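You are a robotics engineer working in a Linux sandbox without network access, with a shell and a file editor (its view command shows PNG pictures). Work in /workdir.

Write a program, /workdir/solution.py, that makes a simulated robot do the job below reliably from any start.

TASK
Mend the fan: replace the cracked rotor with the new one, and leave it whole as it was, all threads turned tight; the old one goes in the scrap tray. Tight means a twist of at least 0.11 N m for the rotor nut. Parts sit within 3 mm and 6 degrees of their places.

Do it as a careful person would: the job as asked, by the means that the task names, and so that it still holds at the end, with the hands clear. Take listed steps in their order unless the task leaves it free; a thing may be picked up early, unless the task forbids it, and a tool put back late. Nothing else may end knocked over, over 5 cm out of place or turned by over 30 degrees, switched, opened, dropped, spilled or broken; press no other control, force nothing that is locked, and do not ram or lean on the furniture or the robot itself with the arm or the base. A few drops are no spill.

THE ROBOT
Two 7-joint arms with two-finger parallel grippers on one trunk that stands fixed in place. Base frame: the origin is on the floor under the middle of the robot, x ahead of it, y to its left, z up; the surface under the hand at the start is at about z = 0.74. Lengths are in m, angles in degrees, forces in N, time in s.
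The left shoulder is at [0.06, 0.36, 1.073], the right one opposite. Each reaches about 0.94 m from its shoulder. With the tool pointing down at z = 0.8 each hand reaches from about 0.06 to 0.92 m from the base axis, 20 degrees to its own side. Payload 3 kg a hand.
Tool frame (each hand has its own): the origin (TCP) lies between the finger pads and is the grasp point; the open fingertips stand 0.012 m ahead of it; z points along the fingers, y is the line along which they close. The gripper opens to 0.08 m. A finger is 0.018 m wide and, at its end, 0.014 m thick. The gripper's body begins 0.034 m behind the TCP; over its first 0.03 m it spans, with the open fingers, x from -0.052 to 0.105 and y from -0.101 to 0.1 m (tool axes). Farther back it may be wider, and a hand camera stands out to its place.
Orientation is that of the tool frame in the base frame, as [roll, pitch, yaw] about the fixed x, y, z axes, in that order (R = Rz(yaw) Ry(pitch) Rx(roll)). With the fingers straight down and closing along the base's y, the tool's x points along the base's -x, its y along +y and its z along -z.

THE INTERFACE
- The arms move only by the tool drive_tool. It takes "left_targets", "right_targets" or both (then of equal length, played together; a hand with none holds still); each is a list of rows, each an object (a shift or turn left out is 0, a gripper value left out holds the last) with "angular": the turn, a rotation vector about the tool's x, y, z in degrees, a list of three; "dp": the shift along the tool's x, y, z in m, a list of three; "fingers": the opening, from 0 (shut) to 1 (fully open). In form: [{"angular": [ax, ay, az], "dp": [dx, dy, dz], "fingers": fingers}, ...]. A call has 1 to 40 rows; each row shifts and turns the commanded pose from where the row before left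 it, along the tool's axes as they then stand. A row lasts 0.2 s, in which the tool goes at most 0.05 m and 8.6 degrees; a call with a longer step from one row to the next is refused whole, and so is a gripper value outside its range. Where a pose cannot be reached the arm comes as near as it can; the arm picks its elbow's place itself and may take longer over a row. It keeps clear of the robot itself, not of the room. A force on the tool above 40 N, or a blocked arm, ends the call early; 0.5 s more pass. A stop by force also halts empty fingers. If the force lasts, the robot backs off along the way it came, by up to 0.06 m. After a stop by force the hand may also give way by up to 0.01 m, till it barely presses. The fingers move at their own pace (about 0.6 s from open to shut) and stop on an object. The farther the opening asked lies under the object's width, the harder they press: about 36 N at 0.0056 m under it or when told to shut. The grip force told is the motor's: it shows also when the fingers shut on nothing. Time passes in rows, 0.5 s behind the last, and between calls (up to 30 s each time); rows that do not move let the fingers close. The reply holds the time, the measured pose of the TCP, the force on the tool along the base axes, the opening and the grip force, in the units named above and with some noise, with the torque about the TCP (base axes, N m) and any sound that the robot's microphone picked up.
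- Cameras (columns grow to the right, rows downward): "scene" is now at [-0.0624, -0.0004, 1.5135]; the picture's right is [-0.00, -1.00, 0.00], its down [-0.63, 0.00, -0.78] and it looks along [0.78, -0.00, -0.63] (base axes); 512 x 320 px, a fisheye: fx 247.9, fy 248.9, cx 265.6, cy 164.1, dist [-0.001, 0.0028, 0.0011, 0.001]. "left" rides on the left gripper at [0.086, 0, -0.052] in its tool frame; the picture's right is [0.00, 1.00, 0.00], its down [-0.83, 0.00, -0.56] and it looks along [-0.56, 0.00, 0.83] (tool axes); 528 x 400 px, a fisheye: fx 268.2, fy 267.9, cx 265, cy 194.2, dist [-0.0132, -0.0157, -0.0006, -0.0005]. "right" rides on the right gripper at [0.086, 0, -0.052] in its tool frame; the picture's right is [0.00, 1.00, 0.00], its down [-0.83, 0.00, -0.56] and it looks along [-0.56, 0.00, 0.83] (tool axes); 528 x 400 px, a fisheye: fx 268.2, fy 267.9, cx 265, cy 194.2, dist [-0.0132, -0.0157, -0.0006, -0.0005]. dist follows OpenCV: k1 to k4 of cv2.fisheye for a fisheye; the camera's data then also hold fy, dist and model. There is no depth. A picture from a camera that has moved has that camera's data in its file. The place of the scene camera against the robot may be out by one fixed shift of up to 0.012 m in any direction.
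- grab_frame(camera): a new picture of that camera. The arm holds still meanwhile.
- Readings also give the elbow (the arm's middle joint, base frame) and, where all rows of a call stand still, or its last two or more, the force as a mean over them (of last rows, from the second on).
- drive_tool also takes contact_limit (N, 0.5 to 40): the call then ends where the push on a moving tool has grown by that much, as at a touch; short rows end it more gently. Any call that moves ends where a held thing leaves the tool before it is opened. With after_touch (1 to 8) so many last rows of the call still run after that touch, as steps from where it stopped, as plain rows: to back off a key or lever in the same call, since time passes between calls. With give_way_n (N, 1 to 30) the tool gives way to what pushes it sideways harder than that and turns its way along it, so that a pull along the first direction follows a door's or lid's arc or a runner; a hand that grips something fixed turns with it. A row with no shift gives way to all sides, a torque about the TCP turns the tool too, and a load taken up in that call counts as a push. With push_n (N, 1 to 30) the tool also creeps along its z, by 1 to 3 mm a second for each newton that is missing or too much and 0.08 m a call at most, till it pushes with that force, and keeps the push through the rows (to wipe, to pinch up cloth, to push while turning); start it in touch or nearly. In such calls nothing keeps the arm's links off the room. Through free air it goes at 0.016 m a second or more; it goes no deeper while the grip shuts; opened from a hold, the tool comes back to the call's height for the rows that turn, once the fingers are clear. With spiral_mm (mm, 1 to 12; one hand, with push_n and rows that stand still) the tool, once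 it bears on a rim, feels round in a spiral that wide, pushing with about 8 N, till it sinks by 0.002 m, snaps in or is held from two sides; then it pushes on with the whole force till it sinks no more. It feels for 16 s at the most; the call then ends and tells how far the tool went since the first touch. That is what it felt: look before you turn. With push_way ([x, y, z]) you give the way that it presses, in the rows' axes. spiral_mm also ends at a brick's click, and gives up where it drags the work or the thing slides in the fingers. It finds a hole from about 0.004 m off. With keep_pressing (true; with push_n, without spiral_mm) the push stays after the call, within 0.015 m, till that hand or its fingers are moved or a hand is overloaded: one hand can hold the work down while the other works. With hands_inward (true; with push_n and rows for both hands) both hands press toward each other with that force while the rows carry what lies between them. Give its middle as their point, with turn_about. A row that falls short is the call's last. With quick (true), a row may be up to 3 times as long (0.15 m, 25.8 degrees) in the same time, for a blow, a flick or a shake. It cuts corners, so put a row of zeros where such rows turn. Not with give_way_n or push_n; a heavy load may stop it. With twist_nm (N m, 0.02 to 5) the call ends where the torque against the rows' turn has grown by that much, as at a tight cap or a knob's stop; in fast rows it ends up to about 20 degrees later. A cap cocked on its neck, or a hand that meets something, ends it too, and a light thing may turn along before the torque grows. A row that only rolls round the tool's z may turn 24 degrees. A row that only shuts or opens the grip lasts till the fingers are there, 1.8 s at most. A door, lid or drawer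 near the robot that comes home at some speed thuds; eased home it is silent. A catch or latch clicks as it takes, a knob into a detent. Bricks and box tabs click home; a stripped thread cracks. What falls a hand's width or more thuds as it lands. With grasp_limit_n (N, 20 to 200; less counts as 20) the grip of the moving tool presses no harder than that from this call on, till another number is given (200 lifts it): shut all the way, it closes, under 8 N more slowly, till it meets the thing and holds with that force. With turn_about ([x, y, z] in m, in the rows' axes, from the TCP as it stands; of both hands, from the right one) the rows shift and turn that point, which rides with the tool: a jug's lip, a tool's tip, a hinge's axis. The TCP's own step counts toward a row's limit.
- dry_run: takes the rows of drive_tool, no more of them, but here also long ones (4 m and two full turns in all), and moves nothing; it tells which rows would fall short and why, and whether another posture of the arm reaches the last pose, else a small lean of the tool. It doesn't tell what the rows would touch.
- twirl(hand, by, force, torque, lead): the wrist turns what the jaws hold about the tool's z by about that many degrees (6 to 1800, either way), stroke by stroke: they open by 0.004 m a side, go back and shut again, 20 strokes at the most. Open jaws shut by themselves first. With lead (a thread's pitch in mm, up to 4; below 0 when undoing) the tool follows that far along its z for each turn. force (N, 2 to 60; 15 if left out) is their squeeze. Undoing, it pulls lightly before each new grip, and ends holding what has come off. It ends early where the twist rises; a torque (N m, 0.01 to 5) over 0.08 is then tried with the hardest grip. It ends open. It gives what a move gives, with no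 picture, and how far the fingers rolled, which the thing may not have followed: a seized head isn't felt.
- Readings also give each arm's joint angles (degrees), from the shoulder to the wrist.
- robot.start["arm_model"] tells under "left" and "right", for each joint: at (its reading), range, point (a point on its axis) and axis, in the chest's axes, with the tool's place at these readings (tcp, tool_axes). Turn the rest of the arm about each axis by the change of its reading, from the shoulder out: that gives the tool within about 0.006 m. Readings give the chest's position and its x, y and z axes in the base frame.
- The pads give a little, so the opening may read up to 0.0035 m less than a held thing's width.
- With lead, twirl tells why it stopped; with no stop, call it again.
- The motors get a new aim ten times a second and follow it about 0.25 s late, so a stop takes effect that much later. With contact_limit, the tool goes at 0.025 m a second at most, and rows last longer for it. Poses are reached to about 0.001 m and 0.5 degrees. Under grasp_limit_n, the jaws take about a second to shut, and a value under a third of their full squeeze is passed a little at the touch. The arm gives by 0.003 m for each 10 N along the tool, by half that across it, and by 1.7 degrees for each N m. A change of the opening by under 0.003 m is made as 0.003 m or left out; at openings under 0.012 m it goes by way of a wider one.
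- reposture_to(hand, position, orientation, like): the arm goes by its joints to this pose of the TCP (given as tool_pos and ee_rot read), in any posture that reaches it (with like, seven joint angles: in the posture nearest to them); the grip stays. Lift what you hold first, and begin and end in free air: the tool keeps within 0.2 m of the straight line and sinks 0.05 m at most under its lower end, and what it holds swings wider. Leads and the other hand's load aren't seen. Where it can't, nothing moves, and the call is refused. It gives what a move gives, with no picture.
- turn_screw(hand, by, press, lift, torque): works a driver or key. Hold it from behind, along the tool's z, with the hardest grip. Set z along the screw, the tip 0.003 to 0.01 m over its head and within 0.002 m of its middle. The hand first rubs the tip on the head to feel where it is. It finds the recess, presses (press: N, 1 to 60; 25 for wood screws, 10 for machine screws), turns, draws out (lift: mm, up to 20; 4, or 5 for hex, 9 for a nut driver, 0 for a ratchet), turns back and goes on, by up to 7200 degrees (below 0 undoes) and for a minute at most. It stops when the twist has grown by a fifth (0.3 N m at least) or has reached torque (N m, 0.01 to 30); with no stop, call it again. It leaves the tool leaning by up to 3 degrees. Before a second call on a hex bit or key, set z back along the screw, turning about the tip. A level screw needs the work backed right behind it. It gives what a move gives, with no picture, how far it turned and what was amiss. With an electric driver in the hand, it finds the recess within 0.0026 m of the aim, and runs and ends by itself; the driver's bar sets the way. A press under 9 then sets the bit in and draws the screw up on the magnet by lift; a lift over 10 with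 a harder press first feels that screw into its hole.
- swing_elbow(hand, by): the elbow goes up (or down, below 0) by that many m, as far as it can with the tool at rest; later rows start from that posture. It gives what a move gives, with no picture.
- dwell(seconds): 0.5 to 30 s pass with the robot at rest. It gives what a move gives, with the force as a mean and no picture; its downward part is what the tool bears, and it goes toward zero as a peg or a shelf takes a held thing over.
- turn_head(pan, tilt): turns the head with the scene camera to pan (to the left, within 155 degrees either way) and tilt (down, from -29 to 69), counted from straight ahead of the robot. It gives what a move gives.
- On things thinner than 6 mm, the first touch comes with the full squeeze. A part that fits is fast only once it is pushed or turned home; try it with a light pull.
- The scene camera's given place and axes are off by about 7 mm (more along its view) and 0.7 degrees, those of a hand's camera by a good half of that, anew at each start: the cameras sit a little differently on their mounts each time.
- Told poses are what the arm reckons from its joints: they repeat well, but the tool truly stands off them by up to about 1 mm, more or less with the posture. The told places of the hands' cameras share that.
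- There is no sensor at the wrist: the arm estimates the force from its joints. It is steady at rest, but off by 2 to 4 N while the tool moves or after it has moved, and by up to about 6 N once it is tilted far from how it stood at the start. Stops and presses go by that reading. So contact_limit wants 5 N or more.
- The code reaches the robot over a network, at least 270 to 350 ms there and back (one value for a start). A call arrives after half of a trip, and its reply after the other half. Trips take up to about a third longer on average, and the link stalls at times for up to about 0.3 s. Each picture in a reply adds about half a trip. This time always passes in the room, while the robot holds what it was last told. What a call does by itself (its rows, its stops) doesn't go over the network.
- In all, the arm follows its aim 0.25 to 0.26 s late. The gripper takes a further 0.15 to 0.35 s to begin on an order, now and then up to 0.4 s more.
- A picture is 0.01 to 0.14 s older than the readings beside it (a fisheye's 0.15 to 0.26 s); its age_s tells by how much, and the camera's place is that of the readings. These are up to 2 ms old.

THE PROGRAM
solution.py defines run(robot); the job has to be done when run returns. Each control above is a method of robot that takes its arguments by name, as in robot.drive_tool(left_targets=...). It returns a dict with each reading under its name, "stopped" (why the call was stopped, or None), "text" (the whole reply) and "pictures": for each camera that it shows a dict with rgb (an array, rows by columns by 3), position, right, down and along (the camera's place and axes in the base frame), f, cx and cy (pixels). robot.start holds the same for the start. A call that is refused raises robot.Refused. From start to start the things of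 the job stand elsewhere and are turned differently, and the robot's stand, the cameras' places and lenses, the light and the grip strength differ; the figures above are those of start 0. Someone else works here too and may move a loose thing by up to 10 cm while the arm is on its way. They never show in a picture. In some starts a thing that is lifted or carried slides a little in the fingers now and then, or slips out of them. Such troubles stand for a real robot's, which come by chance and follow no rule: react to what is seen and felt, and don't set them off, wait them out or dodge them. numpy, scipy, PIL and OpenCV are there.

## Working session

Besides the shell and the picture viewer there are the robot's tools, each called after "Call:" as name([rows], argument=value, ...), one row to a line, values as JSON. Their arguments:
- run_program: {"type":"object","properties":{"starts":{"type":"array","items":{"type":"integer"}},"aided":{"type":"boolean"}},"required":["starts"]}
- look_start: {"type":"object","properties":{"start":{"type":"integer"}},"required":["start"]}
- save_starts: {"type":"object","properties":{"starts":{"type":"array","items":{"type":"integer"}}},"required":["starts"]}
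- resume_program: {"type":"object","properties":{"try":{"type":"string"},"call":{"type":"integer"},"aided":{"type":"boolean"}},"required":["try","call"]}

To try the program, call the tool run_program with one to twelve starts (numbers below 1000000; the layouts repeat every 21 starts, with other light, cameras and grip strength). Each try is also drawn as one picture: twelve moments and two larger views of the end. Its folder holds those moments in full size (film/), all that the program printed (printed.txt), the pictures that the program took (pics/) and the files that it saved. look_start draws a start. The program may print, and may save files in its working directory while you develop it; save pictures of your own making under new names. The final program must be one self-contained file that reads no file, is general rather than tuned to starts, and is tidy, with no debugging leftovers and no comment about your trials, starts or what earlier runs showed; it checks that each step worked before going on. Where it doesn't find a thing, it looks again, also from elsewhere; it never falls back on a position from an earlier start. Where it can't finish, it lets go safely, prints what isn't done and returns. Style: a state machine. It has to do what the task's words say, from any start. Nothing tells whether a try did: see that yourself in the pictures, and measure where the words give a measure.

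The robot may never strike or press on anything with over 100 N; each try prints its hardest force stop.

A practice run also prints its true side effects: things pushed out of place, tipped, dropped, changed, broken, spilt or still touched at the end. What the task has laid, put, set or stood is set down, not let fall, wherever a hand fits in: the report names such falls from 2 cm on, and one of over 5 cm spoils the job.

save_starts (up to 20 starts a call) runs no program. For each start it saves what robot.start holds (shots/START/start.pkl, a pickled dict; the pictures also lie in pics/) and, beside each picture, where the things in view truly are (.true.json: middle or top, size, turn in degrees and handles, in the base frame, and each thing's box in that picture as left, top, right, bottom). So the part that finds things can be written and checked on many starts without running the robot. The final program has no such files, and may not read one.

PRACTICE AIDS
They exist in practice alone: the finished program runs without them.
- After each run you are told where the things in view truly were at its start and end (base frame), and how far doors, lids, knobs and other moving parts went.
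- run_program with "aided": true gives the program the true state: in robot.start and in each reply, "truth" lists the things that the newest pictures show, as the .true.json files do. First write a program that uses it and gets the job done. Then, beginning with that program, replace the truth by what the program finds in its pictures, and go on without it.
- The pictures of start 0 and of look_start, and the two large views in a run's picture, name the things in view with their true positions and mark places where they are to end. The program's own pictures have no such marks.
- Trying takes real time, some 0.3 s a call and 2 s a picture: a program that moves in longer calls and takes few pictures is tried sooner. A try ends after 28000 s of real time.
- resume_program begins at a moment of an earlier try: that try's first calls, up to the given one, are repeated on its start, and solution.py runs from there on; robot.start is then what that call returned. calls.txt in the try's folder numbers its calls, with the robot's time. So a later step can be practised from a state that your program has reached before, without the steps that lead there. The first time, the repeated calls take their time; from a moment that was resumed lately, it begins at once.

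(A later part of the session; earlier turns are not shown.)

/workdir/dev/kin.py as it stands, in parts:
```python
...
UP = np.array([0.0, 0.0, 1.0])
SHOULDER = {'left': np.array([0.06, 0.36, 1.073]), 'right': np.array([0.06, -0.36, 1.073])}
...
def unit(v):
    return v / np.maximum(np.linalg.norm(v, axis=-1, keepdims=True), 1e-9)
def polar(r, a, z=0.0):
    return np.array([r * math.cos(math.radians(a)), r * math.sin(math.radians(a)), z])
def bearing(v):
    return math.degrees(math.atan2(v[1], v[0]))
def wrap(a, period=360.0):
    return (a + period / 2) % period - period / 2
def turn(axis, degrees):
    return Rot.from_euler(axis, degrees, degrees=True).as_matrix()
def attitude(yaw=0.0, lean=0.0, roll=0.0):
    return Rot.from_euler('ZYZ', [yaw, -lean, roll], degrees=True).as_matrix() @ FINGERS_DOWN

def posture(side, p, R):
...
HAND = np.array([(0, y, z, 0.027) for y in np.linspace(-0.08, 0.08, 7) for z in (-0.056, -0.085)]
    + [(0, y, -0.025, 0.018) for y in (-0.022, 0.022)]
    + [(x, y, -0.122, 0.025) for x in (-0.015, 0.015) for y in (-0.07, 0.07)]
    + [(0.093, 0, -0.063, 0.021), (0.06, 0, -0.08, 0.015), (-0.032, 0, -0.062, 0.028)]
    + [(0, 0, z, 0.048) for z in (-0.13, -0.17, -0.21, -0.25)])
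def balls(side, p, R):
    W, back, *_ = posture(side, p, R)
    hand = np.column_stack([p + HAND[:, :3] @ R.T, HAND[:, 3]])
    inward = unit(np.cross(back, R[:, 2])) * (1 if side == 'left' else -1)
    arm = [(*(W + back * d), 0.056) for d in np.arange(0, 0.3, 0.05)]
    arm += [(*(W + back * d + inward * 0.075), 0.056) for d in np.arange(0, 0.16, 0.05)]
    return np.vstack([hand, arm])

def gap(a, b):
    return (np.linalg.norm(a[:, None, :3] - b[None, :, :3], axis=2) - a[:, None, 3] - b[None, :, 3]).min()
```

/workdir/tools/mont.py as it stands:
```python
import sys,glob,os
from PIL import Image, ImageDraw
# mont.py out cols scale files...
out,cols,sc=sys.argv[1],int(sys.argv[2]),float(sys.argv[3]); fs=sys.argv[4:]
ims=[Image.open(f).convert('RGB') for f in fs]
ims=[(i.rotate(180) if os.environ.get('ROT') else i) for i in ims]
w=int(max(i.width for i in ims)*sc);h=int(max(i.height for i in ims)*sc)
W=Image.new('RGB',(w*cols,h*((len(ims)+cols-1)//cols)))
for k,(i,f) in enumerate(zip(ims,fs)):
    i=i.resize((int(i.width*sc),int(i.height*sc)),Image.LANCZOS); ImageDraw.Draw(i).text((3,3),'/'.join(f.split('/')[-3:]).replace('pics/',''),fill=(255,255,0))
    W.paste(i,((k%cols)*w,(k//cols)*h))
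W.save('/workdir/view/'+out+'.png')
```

```bash
cd /workdir; cat > dev/arm.py <<'E'

def route(side, p0, R0, j7, p1, R1, step=0.04, swing=8.0):
    axis = np.cross(R0[:, 2], R1[:, 2])
    tilt = unit(axis) * math.atan2(np.linalg.norm(axis), R0[:, 2] @ R1[:, 2])
    rest = (Rot.from_rotvec(tilt).as_matrix() @ R0).T @ R1
    wanted = (posture(side, p1, R1)[4] - j7) * (-1 if side == 'left' else 1)
    spin = wanted + wrap(bearing(rest[:, 0]) - wanted)
    n = max(1, math.ceil(max(np.linalg.norm(p1 - p0) / step, math.hypot(math.degrees(np.linalg.norm(tilt)), spin) / swing) - 1e-6))
    return [(p0 + (p1 - p0) * t, Rot.from_rotvec(tilt * t).as_matrix() @ R0 @ turn('z', spin * t)) for t in np.arange(1, n + 1) / n]

class Arm:
    def __init__(s, robot, side):
        s.r = robot; s.side = side; s.take(robot.start if side + '_tool_pos' in robot.start else robot.dwell(seconds=0.5)); s.sync()
    def sync(s):
        s.cp, s.cR = s.p.copy(), s.R
    def take(s, rep):
        s.rep = rep
        s.p = np.array(rep[s.side + '_tool_pos']); s.R = Rot.from_euler('xyz', rep[s.side + '_ee_rot'], degrees=True).as_matrix()
        s.F = np.array(rep[s.side + '_force']); s.M = np.array(rep[s.side + '_moment']); s.o = rep[s.side + '_opening']
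        s.q = rep[s.side + '_joint angles']
        extra = [l for l in rep['text'].split('\n') if l and not l.startswith(('left_', 'right_', 'chest', 'head', 'clock', 'left joints', 'right joints', 'stops so far')) and 'changed by as much' not in l]
        if extra: print('   !', rep['clock'], extra)
        return rep
    def show(s, tag='', q=False):
        print(tag, 't', s.rep['clock'], s.p, s.rep[s.side + '_ee_rot'], 'F', s.F, 'Mz', s.M[2], 'o', s.o, 'g', s.rep[s.side + '_grasp_force'], s.q if q else '')
    def rows(s, poses):
        p, R = s.cp, s.cR; out = []
        for p1, R1 in poses:
            out.append({'dp': (R.T @ (p1 - p)).tolist(), 'angular': Rot.from_matrix(R.T @ R1).as_rotvec(degrees=True).tolist()})
            p, R = p1, R1
        return out
    def drive(s, rows, **kw):
        for i in range(0, len(rows), 40):
            s.take(s.r.drive_tool(**{s.side + '_targets': rows[i:i + 40]}, **kw))
            if s.rep['stopped'] or 'out of reach' in s.rep['text']: break
        return s.rep
    def go(s, p=None, R=None, w=None, step=0.04, ang=8.0, settle=0, **kw):
        p1 = s.cp if p is None else np.array(p, float); R1 = s.cR if R is None else R
        rows = s.rows(route(s.side, s.cp, s.cR, s.q[6], p1, R1, step, ang))
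        if w is not None: rows[0]['fingers'] = w / 0.08
        s.drive(rows + [{}] * settle, **kw)
        if s.rep['stopped'] and "row's line" in s.rep['stopped']:
            d = unit(p1 - s.cp); s.cp = s.cp + d * ((s.p - s.cp) @ d)
        elif s.rep['stopped'] or 'out of reach' in s.rep['text']:
            s.sync(); s.show('FAIL', True); raise RuntimeError('blocked')
        else: s.cp, s.cR = p1, R1
        return s.rep
    def dz(s, d, **kw):
        return s.go(s.cp + [0, 0, d], **kw)
    def z(s, z, **kw):
        return s.go([s.cp[0], s.cp[1], z], **kw)
    def grip(s, w, **kw):
        return s.drive([{'fingers': float(w / 0.08)}], **kw)
    def look(s):
        return s.r.grab_frame(camera=s.side)['pictures'][s.side]
    def tr(s, *names):
        rep = s.r.grab_frame(camera=s.side)
        print('   TRUTH', [(t['name'][-9:], t['centre'], t['yaw'], t['tilt']) for t in rep['truth'] if 'centre' in t and (not names or any(n in t['name'] for n in names))])
        return rep

BODY = [i for i in range(len(HAND)) if i not in (14, 15)]
def fan_gap(B, C):
    r = np.hypot(B[:, 0] - C[0], B[:, 1] - C[1]); out = 1
    for rad, top in ((0.019, 0.924), (0.06, 0.911), (0.082, 0.906), (0.11, 0.9)):
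        out = min(out, (np.hypot(np.maximum(r - rad, 0), np.maximum(B[:, 2] - top, 0)) - B[:, 3]).min())
    return out
def holds(C):
    nat = bearing(C - SHOULDER['right']); H = []
    for spot in [polar(0, 0, 0.924)] + [polar(0.065, a, 0.908) for a in range(-220, -59, 20)]:
        for az in nat + np.arange(-60, 61, 15):
            for lean in (30, 40, 50, 60, 70):
                for roll in range(-180, 180, 30):
                    R = attitude(az, lean, roll)
                    p = C + spot - R[:, 2] * 0.012 + UP * (abs(R[2, 0]) * 0.009 + abs(R[2, 1]) * 0.014)
                    W, b, span, bend, j7 = posture('right', p, R)
                    if span > 0.708 or bend < 25 or not -195 < j7 < 105: continue
                    B = balls('right', p, R)
                    if fan_gap(B[BODY], C) < 0.01: continue
                    H.append((spot, az, lean, roll, span, bend, j7, p, R, B))
    return H
def plan(C, th, H):
    best = None
    for d in (0, -9, 9, -18, 18):
      for flip in (0, 180):
        for lean in (0, -5, 5, -10, 10, -15, 15):
            R = attitude(th + 180 + d + flip, lean); p = C + polar(0.099, th, 0.8955)
            W, b, span, bend, j7 = posture('left', p, R)
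            if span > 0.71 or not -205 < j7 < 112: continue
            B = balls('left', p, R)
            if fan_gap(B[BODY], C) < 0.005: continue
            for h in H:
                g = gap(B, h[-1]); lever = h[0] @ polar(1, th)
                sc = min(g, 0.03) * 1000 + min(lever, 0) * 200 - abs(d) * 0.3 - abs(lean) * 0.5 - max(0, h[4] - 0.68) * 100 + g * 10 - h[2] * 0.05
                if best is None or sc > best[0]: best = (sc, d + flip, lean, g, p, R, h)
    print('plan', th, np.round(best[1:4], 3), best[6][0].round(3), np.round(best[6][1:7], 3))
    return best[4], best[5], best[6][7], best[6][8]
np.set_printoptions(suppress=True, precision=4, linewidth=200)
E
cat > dev/e7.py <<'E'
def run(robot):
    L = Arm(robot, 'left'); Rt = Arm(robot, 'right')
    C = np.array([t for t in robot.start['truth'] if t['name'] == 'rotor nut'][0]['centre']) * [1, 1, 0]
    H = holds(C)
    park = np.array([0.50, -0.32, 1.02])
    Rt.go(park, attitude(), w=0.0)
    for yaw, lean, z in ((0, 0, 1.05), (0, 0, 0.96), (90, 0, 1.0), (0, 25, 1.0), (-90, 0, 1.0), (-180, 0, 1.0)):
        L.go(C + [0, 0, z], attitude(yaw, lean), settle=3); L.look()
    for k, th in enumerate((180, 60, -60)):
        p, R, hp, hR = plan(C, th, H)
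        L.go(p + [0, 0, 0.08], R, w=0.026); L.go(p + [0, 0, 0.03], settle=2); L.look()
        L.go(p, step=0.01, settle=2); L.grip(0); L.show('grip', True)
        back = unit(hR[:, 2] * [1, 1, 0])
        Rt.go(hp - back * 0.06 + [-0.02, -0.14, 0.03], hR); Rt.show('pre', True)
        Rt.go(hp - back * 0.04 + [0, 0, 0.02], hR)
        Rt.go(hp + [0, 0, 0.012], step=0.015); Rt.show('over', True)
        Rt.dz(-0.025, step=0.0015, contact_limit=7); Rt.show('touch %.4f' % hp[2])
        Rt.dz(-0.005, step=0.001, settle=2); Rt.show('press')
        robot.grab_frame(camera='scene')
        L.dz(0.012, step=0.001); L.show('pulled'); L.tr('clip', 'desk')
        Rt.dz(0.015, step=0.005); Rt.go(hp - back * 0.04 + [0, 0, 0.02], hR); Rt.go(hp - back * 0.06 + [-0.02, -0.14, 0.03], hR); Rt.go(park, attitude())
        L.go(p + [0, 0, 0.03], settle=2); L.look(); L.z(0.975)
        put = C + [-0.12 + 0.0 * k, 0.18 + 0.07 * k, 0.975]
        R2 = turn('z', -bearing(-R[:, 0])) @ R
        L.go(put, R2); L.z(0.765)
        L.dz(-0.02, step=0.0015, contact_limit=6); L.show('set'); L.grip(0.032); L.dz(0.04); L.tr('clip'); L.z(0.975)
    for yaw, lean, z in ((90, 0, 1.0), (-90, 0, 1.0), (0, 0, 1.05), (0, 0, 0.97)):
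        L.go(C + [0, 0, z], attitude(yaw, lean), w=0.08, settle=2); rep = L.tr('nut')
E
cat dev/kin.py dev/arm.py dev/e7.py > solution.py
```

```text
(no output)
```

Call:
run_program(starts=[0], aided=true)

```text
start 0: the program ran to its end; ended at 214 s after 102 calls; force stops 0; side effects: fn body was pushed out of place; picture: runs/009_start0/film.png
truly, at the start (base frame, m): new rotor middle [0.751, -0.03, 0.754], turned 89.0 degrees; front fan guard middle [0.699, 0.15, 0.901], turned -90.0 degrees; rotor nut middle [0.71, 0.15, 0.891], turned -90.0 degrees; guard clip middle [0.611, 0.15, 0.89], turned -90.0 degrees; guard clip middle [0.76, 0.064, 0.89], turned -90.0 degrees; guard clip middle [0.76, 0.236, 0.89], turned -90.0 degrees; cracked rotor middle [0.71, 0.143, 0.866], turned -90.0 degrees; scrap tray top [0.805, -0.25, 0.744], turned -90.0 degrees; scrap tray middle [0.805, -0.25, 0.752], turned -90.0 degrees; little desk fan middle [0.699, 0.15, 0.816], turned -90.0 degrees
truly, at the end (base frame, m): new rotor middle [0.74, -0.136, 0.76], turned -32.0 degrees; front fan guard middle [0.726, 0.105, 0.901], turned -94.0 degrees; rotor nut middle [0.736, 0.103, 0.891], turned -94.0 degrees; guard clip middle [0.589, 0.329, 0.749], turned -65.0 degrees; guard clip middle [0.596, 0.469, 0.749], turned -36.0 degrees; guard clip middle [0.59, 0.4, 0.749], turned 28.0 degrees; cracked rotor middle [0.736, 0.096, 0.866], turned -93.0 degrees; scrap tray top [0.805, -0.251, 0.744], turned -90.0 degrees; little desk fan middle [0.726, 0.104, 0.816], turned -94.0 degrees; fan leaflet middle [1.07, 0.217, 0.873], turned -103.0 degrees; scrap tray middle [0.805, -0.251, 0.752], turned -90.0 degrees
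9.9, -172.3] F [-2.8 -1.7  0.4] Mz 0.13 o 0.0 g 25.7 [23.9, 18.9, 15.1, 119.3, -100.5, 26.2, 118.5]
over t 105.8 [0.6521 0.1887 0.9362] [179.7, 50.1, -172.2] F [-2.2 -0.5  1.1] Mz 0.03 o 0.0 g 25.4 [31.1, 45.2, 18.2, 83.3, -85.4, 35.7, 98.7]
touch 0.9226 t 109.4 [0.6518 0.1896 0.924 ] [179.7, 50.1, -172.1] F [-3.4  0.2  1.7] Mz -0.07 o 0.0 g 25.4 
press t 111.7 [0.6518 0.1895 0.9236] [179.6, 50.4, -172.2] F [-3.6  0.1  9.5] Mz 0.02 o 0.0 g 25.4 
   ! 115.7 ['heard: pop']
pulled t 115.7 [0.7596 0.2357 0.9063] [-179.9, 0.0, 60.1] F [-0.1 -0.4 -1.6] Mz -0.08 o 0.0148 g 36.0 
   TRUTH [('uard clip', [0.589, 0.329, 0.749], -65.0, 0), ('uard clip', [0.759, 0.236, 0.902], -92.0, 1), (' desk fan', [0.701, 0.15, 0.816], -91.0, 0)]
set t 137.5 [0.5902 0.3998 0.7534] [-179.8, 0.0, -179.8] F [ 0.2  0.5 -0.1] Mz 0.09 o 0.0148 g 36.2 
   TRUTH [('uard clip', [0.589, 0.329, 0.749], -65.0, 0), ('uard clip', [0.59, 0.4, 0.749], 28.0, 0)]
plan -60 [180.      0.      0.037] [-0.065 -0.     0.908] [-21.882  70.    120.      0.639  66.24    2.779]
grip t 152.9 [0.7599 0.0639 0.894 ] [179.9, -0.3, 120.3] F [-1.6 -0.5 -1.4] Mz -0.11 o 0.0151 g 36.1 [13.5, 51.2, 14.5, 68.0, -12.9, 62.5, -30.9]
pre t 157.0 [0.5575 0.0378 0.9561] [-112.7, -27.9, -100.6] F [-1.6 -1.2 -0.3] Mz 0.09 o 0.0 g 25.2 [29.0, 26.2, 25.9, 116.2, -95.6, 73.3, 16.7]
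over t 160.9 [0.6327 0.1548 0.9383] [-112.7, -28.0, -100.6] F [-2.2  1.4  0.3] Mz -0.08 o 0.0 g 25.7 [37.5, 49.2, 22.9, 81.7, -96.4, 76.6, 4.4]
touch 0.9277 t 164.2 [0.6329 0.1546 0.9273] [-112.4, -27.9, -100.8] F [-2.8  0.6  2.4] Mz 0.11 o 0.0 g 25.3 
press t 166.5 [0.6327 0.1546 0.9263] [-112.1, -27.8, -101.0] F [-4.2 -1.7 10. ] Mz 0.11 o 0.0 g 26.2 
pulled t 170.5 [0.7591 0.0665 0.8984] [-179.9, -0.4, 120.4] F [ -1.8   3.4 -16.4] Mz -0.07 o 0.0151 g 36.2 
   TRUTH [('uard clip', [0.589, 0.329, 0.749], -65.0, 0), ('uard clip', [0.759, 0.066, 0.894], -90.0, 1), ('uard clip', [0.59, 0.4, 0.749], 28.0, 0), (' desk fan', [0.7, 0.15, 0.817], -90.0, 1)]
   ! 183.1 ['heard: pop']
set t 191.0 [0.5881 0.4691 0.7568] [179.7, -0.1, -180.0] F [-2.3  1.3 -1.7] Mz 0.04 o 0.0151 g 35.5 
   TRUTH [('uard clip', [0.589, 0.329, 0.749], -65.0, 0), ('uard clip', [0.596, 0.469, 0.749], -36.0, 0), ('uard clip', [0.59, 0.4, 0.749], 28.0, 0)]
   TRUTH [('rotor nut', [0.736, 0.103, 0.891], -94.0, 0)]
   TRUTH [('rotor nut', [0.736, 0.103, 0.891], -94.0, 0)]
   TRUTH [('rotor nut', [0.736, 0.103, 0.891], -94.0, 0)]
   TRUTH [('rotor nut', [0.736, 0.103, 0.891], -94.0, 0)]
```

```bash
cd /workdir; d=$(ls -d runs/* | tail -1); head -c -1800 $d/printed.txt | cut -c1-260; tail -1 $d/calls.txt
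```

```text
plan 180 [0.    0.    0.034] [-0.011 -0.064  0.908] [  98.118   70.      30.       0.643   66.455 -152.46 ]
grip t 41.5 [0.6108 0.1493 0.8939] [-180.0, -0.2, -179.9] F [ 0.   0.3 -0.7] Mz -0.14 o 0.0151 g 35.9 [9.2, 21.3, 12.0, 118.4, -6.5, 41.0, 25.4]
pre t 46.1 [ 0.6886 -0.1244  0.957 ] [-125.6, 54.5, -22.3] F [-2.8 -1.7  2.6] Mz -0.41 o 0.0 g 25.7 [4.4, 35.8, 1.0, 96.9, 73.0, 78.4, -161.5]
over t 49.6 [0.7007 0.0745 0.9372] [-126.0, 54.6, -22.6] F [-3.  -1.7  2.2] Mz -0.3 o 0.0 g 25.7 [16.5, 48.0, 8.8, 80.4, 76.8, 62.8, -153.0]
touch 0.9260 t 53.0 [0.7006 0.0746 0.9257] [-125.9, 54.6, -22.5] F [-1.9 -0.7  4.3] Mz -0.17 o 0.0 g 25.9 
press t 55.4 [0.7007 0.0745 0.9247] [-125.6, 54.7, -22.2] F [-4.  -1.8 11.3] Mz -0.12 o 0.0 g 25.3 
   ! 59.3 ['heard: pop']
pulled t 59.3 [0.6107 0.1491 0.9057] [-180.0, -0.2, -179.9] F [ 0.2 -0.4 -1.5] Mz -0.12 o 0.0151 g 36.0 
   TRUTH [('uard clip', [0.611, 0.149, 0.901], -90.0, 0), ('uard clip', [0.759, 0.236, 0.89], -90.0, 0), (' desk fan', [0.699, 0.15, 0.816], -90.0, 0)]
set t 79.8 [0.5896 0.3292 0.7533] [-180.0, -0.2, -179.9] F [-0.4 -1.2 -0.4] Mz -0.05 o 0.0148 g 35.8 
   TRUTH [('uard clip', [0.589, 0.329, 0.749], -65.0, 0), ('uard clip', [0.759, 0.236, 0.89], -90.0, 0)]
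plan 60 [0.    0.    0.035] [-0.05   0.042  0.908] [ 8.118 50.     0.     0.628 27.759 89.695]
grip t 98.1 [0.7594 0.236  0.8939] [-179.9, 0.1, 60.1] F [-1.   1.3 -0.9] Mz 0.0 o 0.0151 g 36.4 [-4.4, 41.3, 18.2, 86.5, -14.6, 54.6, -101.8]
pre t 101.7 [0.5722 0.0406 0.9534] [179.5, 49.9, -172.3] F [-2.8 -1.7  0.4] Mz 0.13 o 0.0 g 25.7 [23.9, 18.9, 15.1, 119.3, -100.5, 26.2, 118.5]
over t 105.8 [0.6521 0.1887 0.9362] [179.7, 50.1, -172.2] F [-2.2 -0.5  1.1] Mz 0.03 o 0.0 g 25.4 [31.1, 45.2, 18.2, 83.3, -85.4, 35.7, 98.7]
touch 0.9226 t 109.4 [0.6518 0.1896 0.924 ] [179.7, 50.1, -172.1] F [-3.4  0.2  1.7] Mz -0.07 o 0.0 g 25.4 
press t 111.7 [0.6518 0.1895 0.9236] [179.6, 50.4, -172.2] F [-3.6  0.1  9.5] Mz 0.02 o 0.0 g 25.4 
   ! 115.7 ['heard: pop']
pulled t 115.7 [0.7596 0.2357 0.9063] [-179.9, 0.0, 60.1] F [-0.1 -0.4 -1.6] Mz -0.08 o 0.0148 g 36.0 
   TRUTH [('uard clip', [0.589, 0.329, 0.749], -65.0, 0), ('uard clip', [0.759, 0.236, 0.902], -92.0, 1), (' desk fan', [
102 213.2 s grab_frame
```

```bash
cd /workdir; grep -E " 16[0-9]\.[0-9] s" runs/009_start0/calls.txt; cat >> dev/arm.py <<'E'
def trim(A, p=None, R=None):
    p = A.cp.copy() if p is None else np.array(p, float); R = A.cR if R is None else R
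    A.drive([{}] * 3); A.sync(); A.go(p, R, settle=3)
    print('   trim', (A.p - p) * 1000, Rot.from_matrix(A.R @ R.T).as_rotvec(degrees=True).round(1))
E
cat > dev/e8.py <<'E'
def run(robot):
    L = Arm(robot, 'left'); Rt = Arm(robot, 'right')
    C = np.array([0.7105, 0.15, 0]); park = np.array([0.50, -0.32, 1.02])
    Rt.dz(-0.005, step=0.001, settle=2); Rt.show('press')
    for i in range(5):
        L.dz(0.0025, step=0.001); L.show('pulled'); print(L.rep['right_force'])
    L.tr('clip', 'desk', 'nut')
    Rt.dz(0.03, step=0.005); Rt.go(Rt.cp + [-0.04, 0.015, 0.0]); Rt.go(Rt.cp + [-0.04, -0.13, 0.01]); Rt.go(park, attitude())
    L.z(0.975); L.go([0.59, 0.47, 0.975], attitude()); L.z(0.765)
    L.dz(-0.02, step=0.0015, contact_limit=6); L.show('set'); L.grip(0.032); L.dz(0.04); L.z(0.975)
    for yaw, lean, z in ((90, 0, 1.0), (-90, 0, 1.0), (0, 0, 1.05), (0, 0, 0.97)):
        L.go(C + [0, 0, z], attitude(yaw, lean), w=0.08, settle=2); rep = L.tr('nut')
    C = np.array([t for t in rep['truth'] if t['name'] == 'rotor nut'][0]['centre']) * [1, 1, 0]
    L.go(C + [0, 0, 0.94], w=0.055); trim(L)
    L.dz(-0.03, step=0.0015, contact_limit=6); L.show('dome'); L.dz(0.002); L.grip(0); L.show('knob'); L.tr('guard')
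    L.dz(0.02, step=0.002); L.show('up'); L.tr('guard', 'desk'); L.dz(0.05); L.tr('guard', 'desk')
    L.go([0.74, 0.43, L.cp[2]]); L.z(0.797); L.dz(-0.03, step=0.0015, contact_limit=6); L.show('set'); L.grip(0.08); L.dz(0.05); L.tr('guard'); L.z(1.0)
    for yaw, lean, z, dx in ((-90, 0, 1.0, 0), (0, 0, 1.05, 0), (0, 0, 0.97, 0), (0, 25, 0.93, -0.02), (0, 0, 0.92, 0)):
        L.go(C + [dx, 0, z], attitude(yaw, lean), settle=2); rep = L.tr('nut')
    C = np.array([t for t in rep['truth'] if t['name'] == 'rotor nut'][0]['centre']) * [1, 1, 0]
    L.go(C + [0, 0, 0.897], w=0.045, step=0.01); trim(L)
    L.take(robot.twirl(hand='left', by=-180, force=30, lead=-1.5)); L.show('twirl', True); L.tr('nut', 'cracked', 'desk')
E
cat dev/kin.py dev/arm.py dev/e8.py > solution.py
```

```text
75 160.9 s drive_tool
76 164.2 s drive_tool
77 166.5 s drive_tool
78 166.9 s grab_frame
```

Call:
resume_program(try="009_start0", call=77, aided=true)

```text
start 0: the program ran to its end; ended at 299 s after 59 calls; force stops 0; side effects: fn body was pushed out of place; picture: runs/010_start0/film.png
truly, at the start (base frame, m): new rotor middle [0.751, -0.03, 0.754], turned 89.0 degrees; front fan guard middle [0.699, 0.15, 0.901], turned -90.0 degrees; rotor nut middle [0.71, 0.15, 0.891], turned -90.0 degrees; guard clip middle [0.611, 0.15, 0.89], turned -90.0 degrees; guard clip middle [0.76, 0.064, 0.89], turned -90.0 degrees; guard clip middle [0.76, 0.236, 0.89], turned -90.0 degrees; cracked rotor middle [0.71, 0.143, 0.866], turned -90.0 degrees; scrap tray top [0.805, -0.25, 0.744], turned -90.0 degrees; scrap tray middle [0.805, -0.25, 0.752], turned -90.0 degrees; little desk fan middle [0.699, 0.15, 0.816], turned -90.0 degrees
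truly, at the end (base frame, m): new rotor middle [0.88, -0.384, 0.754], turned 173.0 degrees; front fan guard middle [0.729, 0.431, 0.763], turned -93.0 degrees; rotor nut middle [0.739, 0.088, 0.892], turned 87.0 degrees; guard clip middle [0.589, 0.329, 0.749], turned -65.0 degrees; guard clip middle [0.598, 0.468, 0.749], turned -30.0 degrees; guard clip middle [0.59, 0.4, 0.749], turned 28.0 degrees; cracked rotor middle [0.738, 0.081, 0.866], turned -95.0 degrees; scrap tray top [0.805, -0.25, 0.744], turned -90.0 degrees; little desk fan middle [0.728, 0.089, 0.816], turned -93.0 degrees; fan leaflet middle [1.07, 0.217, 0.873], turned -103.0 degrees; scrap tray middle [0.805, -0.25, 0.752], turned -90.0 degrees
uard clip', [0.589, 0.329, 0.749], -65.0, 0), ('uard clip', [0.759, 0.066, 0.893], -88.0, 1), ('uard clip', [0.59, 0.4, 0.749], 28.0, 0), (' desk fan', [0.7, 0.151, 0.817], -90.0, 1)]
   ! 187.8 ['heard: pop']
set t 197.4 [0.5903 0.4699 0.7568] [179.9, -0.1, 179.8] F [ 0.3 -1.1 -1.9] Mz -0.03 o 0.0151 g 36.2 
   TRUTH [('rotor nut', [0.739, 0.088, 0.891], -93.0, 0)]
   TRUTH [('rotor nut', [0.739, 0.088, 0.891], -93.0, 0)]
   TRUTH [('rotor nut', [0.739, 0.088, 0.891], -93.0, 0)]
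   TRUTH [('rotor nut', [0.739, 0.088, 0.891], -93.0, 0)]
   trim [0.7 0.2 0. ] [-0.1  0.  -0.1]
dome t 227.7 [0.7397 0.0884 0.9242] [-180.0, 0.0, 180.0] F [-0.2 -0.4  0.5] Mz 0.02 o 0.0547 g 0.3 
knob t 230.3 [0.7397 0.0885 0.9263] [-179.9, 0.0, 180.0] F [-0.1 -0.8  0.2] Mz 0.04 o 0.041 g 36.0 
   TRUTH [('fan guard', [0.727, 0.089, 0.901], -93.0, 0), ('uard clip', [0.589, 0.329, 0.749], -65.0, 0), ('uard clip', [0.59, 0.4, 0.749], 28.0, 0)]
up t 233.8 [0.7397 0.0877 0.9464] [-179.9, 0.0, 179.9] F [-1.5 -1.  -2.1] Mz -0.11 o 0.041 g 35.8 
   TRUTH [('fan guard', [0.727, 0.088, 0.921], -93.0, 0), ('uard clip', [0.589, 0.329, 0.749], -65.0, 0), ('uard clip', [0.598, 0.468, 0.749], -30.0, 0), ('uard clip', [0.59, 0.4, 0.749], 28.0, 0), (' desk fan', [0.728, 0.089, 0.816], -93.0, 0)]
   TRUTH [('fan guard', [0.727, 0.088, 0.97], -93.0, 0), ('uard clip', [0.589, 0.329, 0.749], -65.0, 0), ('uard clip', [0.598, 0.468, 0.749], -30.0, 0), ('uard clip', [0.59, 0.4, 0.749], 28.0, 0), (' desk fan', [0.728, 0.089, 0.816], -93.0, 0)]
set t 243.9 [0.7414 0.4304 0.7888] [-180.0, 0.0, 179.8] F [ 0.8 -0.7 -0.4] Mz 0.01 o 0.041 g 35.6 
   TRUTH [('fan guard', [0.729, 0.431, 0.763], -93.0, 0), ('uard clip', [0.589, 0.329, 0.749], -65.0, 0), ('uard clip', [0.598, 0.468, 0.749], -30.0, 0), ('uard clip', [0.59, 0.4, 0.749], 28.0, 0)]
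   TRUTH [('rotor nut', [0.739, 0.088, 0.891], -93.0, 0)]
   TRUTH [('rotor nut', [0.739, 0.088, 0.891], -93.0, 0)]
   TRUTH [('rotor nut', [0.739, 0.088, 0.891], -93.0, 0)]
   TRUTH [('rotor nut', [0.739, 0.088, 0.891], -93.0, 0)]
   TRUTH [('rotor nut', [0.739, 0.088, 0.891], -93.0, 0)]
   trim [-0.9 -0.1  0.2] [-0.2 -0.3  0.3]
   ! 298.6 ['fingers rolled: -180.0', 'strokes: 3']
twirl t 298.6 [0.7387 0.0886 0.898 ] [-179.9, 0.5, -119.7] F [ 0.3  0.1 -2.1] Mz -0.13 o 0.0454 g 0.0 [22.6, 43.2, -1.0, 80.1, 0.3, 56.6, 82.0]
   TRUTH [('rotor nut', [0.739, 0.088, 0.892], 87.0, 0), ('ked rotor', [0.738, 0.081, 0.866], -95.0, 0), (' desk fan', [0.728, 0.089, 0.816], -93.0, 0)]
```

```bash
cd /workdir; d=$(ls -d runs/* | tail -1); head -c -1900 $d/printed.txt | cut -c1-400; tail -2 $d/calls.txt; ls $d/pics/*.png | xargs -n1 basename | tr '\n' ' '
```

```text
press t 168.9 [0.6329 0.1548 0.9255] [-111.8, -27.7, -101.2] F [-6.  -3.2 16.9] Mz 0.08 o 0.0 g 25.8 
pulled t 170.3 [0.7597 0.0639 0.8941] [179.9, -0.2, 120.3] F [ 0.4 -0.5 -4.3] Mz -0.13 o 0.0151 g 35.8 
[-6.0, -3.1, 16.9]
pulled t 171.8 [0.76   0.0644 0.8948] [180.0, -0.2, 120.3] F [-2.2  1.3 -7.6] Mz -0.09 o 0.0151 g 36.3 
[-5.8, -2.5, 17.2]
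pulled t 173.4 [0.7594 0.065  0.8956] [-179.9, -0.3, 120.4] F [ -2.8   3.3 -11.7] Mz -0.08 o 0.0151 g 36.2 
[-5.7, -2.0, 17.6]
pulled t 174.9 [0.759  0.066  0.8967] [-179.9, -0.4, 120.4] F [ -2.9   6.1 -15.1] Mz -0.02 o 0.0151 g 35.8 
[-6.2, -1.5, 17.9]
pulled t 176.3 [0.7588 0.067  0.898 ] [-179.9, -0.5, 120.4] F [ -2.9   6.7 -16.7] Mz -0.06 o 0.0148 g 35.8 
[-6.6, -1.0, 18.2]
   TRUTH [('rotor nut', [0.709, 0.152, 0.892], -90.0, 1), ('uard clip', [0.589, 0.329, 0.749], -65.0, 0), ('uard clip', [0.759, 0.066, 0.893], -88.0, 1), ('uard clip', [0.59, 0.4, 0.749], 28.0, 0), (' desk fan', [0.7, 0.151, 0.817], -90.0, 1)]
   ! 187.8 ['heard: pop']
set t 197.4 [0.5903 0.4699 0.7568] [179.9, -0.1, 179.8] F [ 0.3 -1.1 -1.9] Mz -0.03 o 0.0151 g 36.2 
   TRUTH [('rotor nut', [0.739, 0.088, 0.891], -93.0, 0)]
   TRUTH [('rotor nut', [0.739, 0.088, 0.891], -93.0, 0)]
   TRUTH [('rotor nut', [0.739, 0.088, 0.891], -93.0, 0)]
   TRUTH [('rotor nut', [0.739, 0.088, 0.891], -93.0, 0)]
   trim [0.7 0.2 0. ] [-0.1  0.  -0.1]
dome t 227.7 [0.73
135 298.6 s twirl
136 299.0 s grab_frame
109_left.png 124_left.png 127_left.png 129_left.png 131_left.png 139_left.png 141_left.png 144_left.png 150_left.png 154_left.png 156_left.png 158_left.png 161_left.png 163_left.png 169_left.png 
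```

```bash
cd /workdir/runs/010_start0/pics; ROT=1 python3 /workdir/tools/mont.py a 3 1.2 131_left.png 139_left.png 141_left.png 144_left.png 156_left.png 158_left.png 161_left.png 163_left.png 169_left.png
cd /workdir; cat > dev/e9.py <<'E'
def run(robot):
    L = Arm(robot, 'left')
    C = np.array([0.739, 0.088, 0])
    for i in range(8):
        L.take(robot.twirl(hand='left', by=-360, force=20, lead=-2)); L.show('twirl', True); L.tr('nut', 'cracked', 'desk')
        if L.o < 0.032: break
    L.sync(); L.dz(0.03, step=0.005); L.tr('nut'); L.go(C + [0, 0, 0.97], attitude()); L.tr('nut', 'cracked')
    L.go([0.59, 0.25, 0.97]); L.z(0.768); L.dz(-0.02, step=0.0015, contact_limit=6); L.show('set'); L.grip(0.06); L.dz(0.04); L.tr('nut'); L.z(0.975)
    L.go(C + [0, 0, 0.975]); L.z(0.915, settle=2); L.tr('cracked')
    L.go(C + [0, 0, 0.895], attitude(-5), w=0.048, step=0.01); trim(L)
    L.dz(-0.03, step=0.0015, contact_limit=6); L.show('blade'); L.tr('cracked'); L.dz(0.002); L.grip(0); L.show('hub'); L.tr('cracked')
    L.dz(0.04, step=0.003); L.show('up'); L.tr('cracked', 'desk'); L.dz(0.03); L.tr('cracked', 'desk')
    L.go([0.60, -0.08, L.cp[2]]); L.z(0.785); L.dz(-0.03, step=0.0015, contact_limit=6); L.show('set'); L.grip(0.08); L.dz(0.05); L.tr('cracked'); L.z(1.0)
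    for yaw, lean, z, dx in ((0, 0, 1.05, 0), (0, 0, 0.97, 0), (0, 25, 0.93, -0.02), (0, 0, 0.92, 0)):
        L.go(C + [dx, 0, z], attitude(yaw, lean), settle=2); rep = L.tr('desk')
E
cat dev/kin.py dev/arm.py dev/e9.py > solution.py
```

```text
(no output)
```

View /workdir/view/a.png

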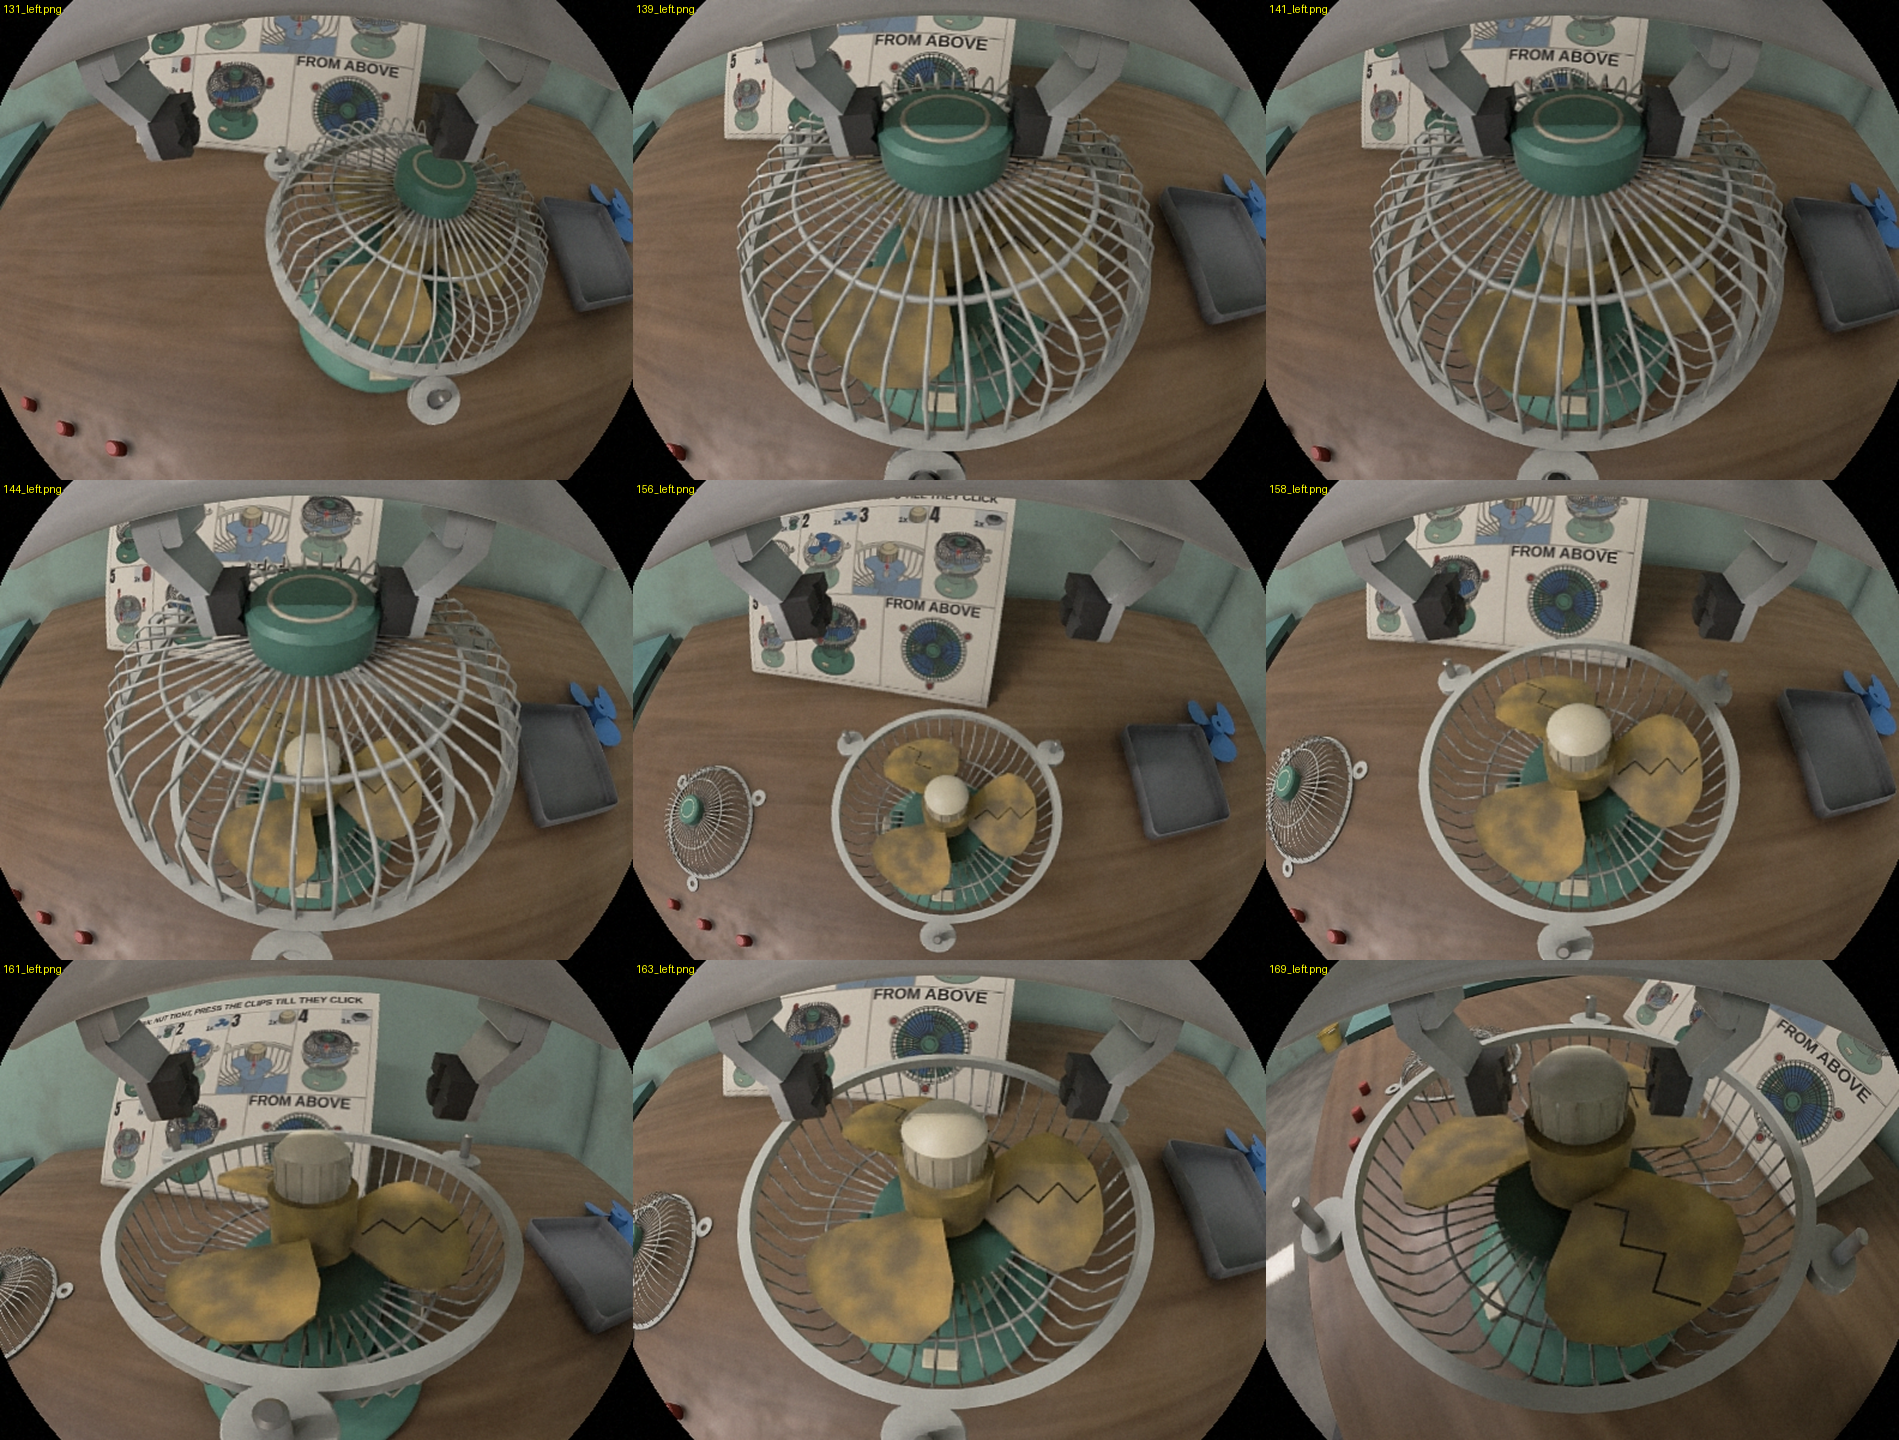

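Call:
resume_program(try="010_start0", call=135, aided=true)

```text
start 0: the program ran to its end; ended at 560 s after 53 calls; force stops 0; side effects: fn body was pushed out of place; picture: runs/011_start0/film.png
truly, at the start (base frame, m): new rotor middle [0.751, -0.03, 0.754], turned 89.0 degrees; front fan guard middle [0.699, 0.15, 0.901], turned -90.0 degrees; rotor nut middle [0.71, 0.15, 0.891], turned -90.0 degrees; guard clip middle [0.611, 0.15, 0.89], turned -90.0 degrees; guard clip middle [0.76, 0.064, 0.89], turned -90.0 degrees; guard clip middle [0.76, 0.236, 0.89], turned -90.0 degrees; cracked rotor middle [0.71, 0.143, 0.866], turned -90.0 degrees; scrap tray top [0.805, -0.25, 0.744], turned -90.0 degrees; scrap tray middle [0.805, -0.25, 0.752], turned -90.0 degrees; little desk fan middle [0.699, 0.15, 0.816], turned -90.0 degrees
truly, at the end (base frame, m): new rotor middle [0.88, -0.384, 0.754], turned 173.0 degrees; front fan guard middle [0.729, 0.431, 0.763], turned -93.0 degrees; rotor nut middle [0.59, 0.249, 0.751], turned -150.0 degrees; guard clip middle [0.589, 0.329, 0.749], turned -65.0 degrees; guard clip middle [0.598, 0.468, 0.749], turned -30.0 degrees; guard clip middle [0.59, 0.4, 0.749], turned 28.0 degrees; cracked rotor middle [0.598, -0.087, 0.754], turned -94.0 degrees; scrap tray top [0.805, -0.25, 0.744], turned -90.0 degrees; little desk fan middle [0.728, 0.089, 0.816], turned -93.0 degrees; fan leaflet middle [1.07, 0.217, 0.873], turned -103.0 degrees; scrap tray middle [0.805, -0.25, 0.752], turned -90.0 degrees
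l t 437.5 [0.739  0.0887 0.9031] [179.7, -0.4, -119.0] F [-0.6 -1.3 -1.5] Mz -0.08 o 0.0446 g 0.1 [27.2, 43.4, -7.4, 79.2, 6.3, 58.1, 79.4]
   TRUTH [('rotor nut', [0.739, 0.088, 0.897], 91.0, 0), ('ked rotor', [0.738, 0.081, 0.866], -95.0, 0), (' desk fan', [0.728, 0.089, 0.816], -93.0, 0)]
   ! 472.0 ['fingers rolled: -360.0', 'strokes: 3']
twirl t 472.0 [0.739  0.088  0.9048] [-179.9, -0.1, -118.7] F [-0.6 -1.4 -1.2] Mz -0.02 o 0.0446 g 0.0 [27.6, 43.0, -7.7, 79.8, 6.4, 57.5, 79.8]
   TRUTH [('rotor nut', [0.739, 0.088, 0.898], 91.0, 0), ('ked rotor', [0.738, 0.081, 0.866], -95.0, 0), (' desk fan', [0.728, 0.089, 0.816], -93.0, 0)]
   ! 490.6 ['fingers rolled: -210.0', 'strokes: 2', 'stopped: it has come off its thread and is still held']
twirl t 490.6 [0.7386 0.0878 0.9101] [-179.9, 0.1, -88.5] F [-0.3 -1.3 -2.8] Mz -0.07 o 0.0288 g 17.7 [31.7, 43.2, -13.2, 79.6, 10.4, 58.4, 108.0]
   TRUTH [('rotor nut', [0.738, 0.088, 0.904], -59.0, 0), ('ked rotor', [0.738, 0.081, 0.866], -95.0, 0), (' desk fan', [0.728, 0.089, 0.816], -93.0, 0)]
   TRUTH [('rotor nut', [0.739, 0.088, 0.934], -59.0, 0)]
   TRUTH [('rotor nut', [0.739, 0.087, 0.964], -150.0, 0), ('ked rotor', [0.738, 0.081, 0.866], -95.0, 0)]
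set t 505.3 [0.5897 0.2494 0.7578] [180.0, 0.0, -179.7] F [-1.  -0.6 -0.7] Mz 0.01 o 0.0284 g 35.0 
   TRUTH [('rotor nut', [0.59, 0.249, 0.751], -150.0, 0)]
   TRUTH [('ked rotor', [0.738, 0.081, 0.866], -95.0, 0)]
   trim [ 0.1  0.6 -0.3] [-0.   0.  -0.2]
blade t 525.2 [0.7394 0.0884 0.8782] [-179.9, 0.0, 174.8] F [-0.5 -0.6  1.5] Mz -0.14 o 0.0486 g 0.1 
   TRUTH [('ked rotor', [0.738, 0.081, 0.866], -94.0, 2)]
hub t 529.0 [0.7393 0.0885 0.8801] [-180.0, 0.0, 174.8] F [ 0.  -1.8  0. ] Mz -0.02 o 0.0371 g 35.6 
   TRUTH [('ked rotor', [0.738, 0.081, 0.866], -94.0, 0)]
up t 533.2 [0.7392 0.0885 0.9205] [-180.0, 0.0, 174.8] F [ 0.8 -0.4 -4.2] Mz -0.11 o 0.0371 g 36.3 
   TRUTH [('ked rotor', [0.738, 0.081, 0.907], -94.0, 0), (' desk fan', [0.728, 0.089, 0.816], -93.0, 0)]
   TRUTH [('ked rotor', [0.738, 0.081, 0.937], -94.0, 0), (' desk fan', [0.728, 0.089, 0.816], -93.0, 0)]
set t 543.5 [ 0.5997 -0.0796  0.768 ] [180.0, 0.0, 174.8] F [ 0.5 -0.3  0.7] Mz 0.01 o 0.0371 g 35.6 
   TRUTH [('ked rotor', [0.598, -0.087, 0.754], -94.0, 0)]
   TRUTH [(' desk fan', [0.728, 0.089, 0.816], -93.0, 0)]
   TRUTH [(' desk fan', [0.728, 0.089, 0.816], -93.0, 0)]
   TRUTH [(' desk fan', [0.728, 0.089, 0.816], -93.0, 0)]
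   TRUTH [(' desk fan', [0.728, 0.089, 0.816], -93.0, 0)]
```

```bash
cd /workdir; d=$(ls -d runs/* | tail -1); head -c -1900 $d/printed.txt | cut -c1-400; tail -2 $d/calls.txt; ls $d/pics/*.png | xargs -n1 basename | tr '\n' ' '
```

```text
   ! 298.6 ['fingers rolled: -180.0', 'strokes: 3']
   ! 333.7 ['fingers rolled: -360.0', 'strokes: 3']
twirl t 333.7 [0.739  0.0886 0.8994] [179.6, 0.4, -119.6] F [-0.3  0.   0.8] Mz -0.07 o 0.0446 g 0.1 [25.3, 43.5, -4.6, 79.4, 3.2, 57.5, 80.6]
   TRUTH [('rotor nut', [0.739, 0.088, 0.893], 87.0, 0), ('ked rotor', [0.738, 0.081, 0.866], -95.0, 0), (' desk fan', [0.728, 0.089, 0.816], -93.0, 0)]
   ! 368.3 ['fingers rolled: -360.0', 'strokes: 3']
twirl t 368.3 [0.7388 0.0884 0.9006] [179.4, 0.1, -119.4] F [ 0.2  1.5 -1.7] Mz -0.24 o 0.0446 g 0.0 [26.4, 43.7, -6.2, 79.0, 4.8, 58.2, 80.0]
   TRUTH [('rotor nut', [0.739, 0.088, 0.894], 88.0, 0), ('ked rotor', [0.738, 0.081, 0.866], -95.0, 0), (' desk fan', [0.728, 0.089, 0.816], -93.0, 0)]
   ! 402.8 ['fingers rolled: -360.0', 'strokes: 3']
twirl t 402.8 [0.7388 0.0883 0.902 ] [179.4, 0.0, -118.9] F [-0.3  0.1 -1.5] Mz 0.03 o 0.0446 g 0.1 [27.1, 43.6, -7.1, 79.0, 5.6, 58.4, 80.0]
   TRUTH [('rotor nut', [0.739, 0.088, 0.895], 90.0, 0), ('ked rotor', [0.738, 0.081, 0.866], -95.0, 0), (' desk fan', [0.728, 0.089, 0.816], -93.0, 0)]
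   ! 437.5 ['fingers rolled: -360.0', 'strokes: 3']
twirl t 437.5 [0.739  0.0887 0.9031] [179.7, -0.4, -119.0] F [-0.6 -1.3 -1.5] Mz -0.08 o 0.0446 g 0.1 [27.2, 43.4, -7.4, 79.2, 6.3, 58.1, 79.4]
   TRUTH [('rotor nut', [0.739, 0.088, 0.897], 91.0, 0), ('ked rotor', [0.738, 0.081, 0.866], -95.0, 0), (' desk fan', [0.728, 0.089, 0.816], -93.0, 0)]
   ! 472.0 ['fingers rolled: -360.0', 'strokes: 3']
twirl t 472.0 [0.739  0.088  0.9048] [-179.9, -0.1, -118.7] F [-0.6 -1.4 -1.2] Mz -0.02 o 0.0446 g 0.0 [27.6, 43.0, -7.7, 79.8, 6.4, 57.5, 79.8]
   TRUTH [('rotor nut', [0.739, 0.088, 0.898], 91.0, 0), ('ked rotor', [0.738, 0.081, 0.866], -95.0, 0), (' de
187 559.6 s drive_tool
188 560.0 s grab_frame
172_left.png 175_left.png 178_left.png 181_left.png 184_left.png 186_left.png 188_left.png 191_left.png 197_left.png 201_left.png 207_left.png 210_left.png 212_left.png 214_left.png 220_left.png 223_left.png 226_left.png 228_left.png 230_left.png 
```

```bash
cd /workdir/runs/011_start0/pics; ROT=1 python3 /workdir/tools/mont.py a 3 1.1 188_left.png 197_left.png 201_left.png 212_left.png 214_left.png 220_left.png 223_left.png 228_left.png 230_left.png
```

```text
(no output)
```

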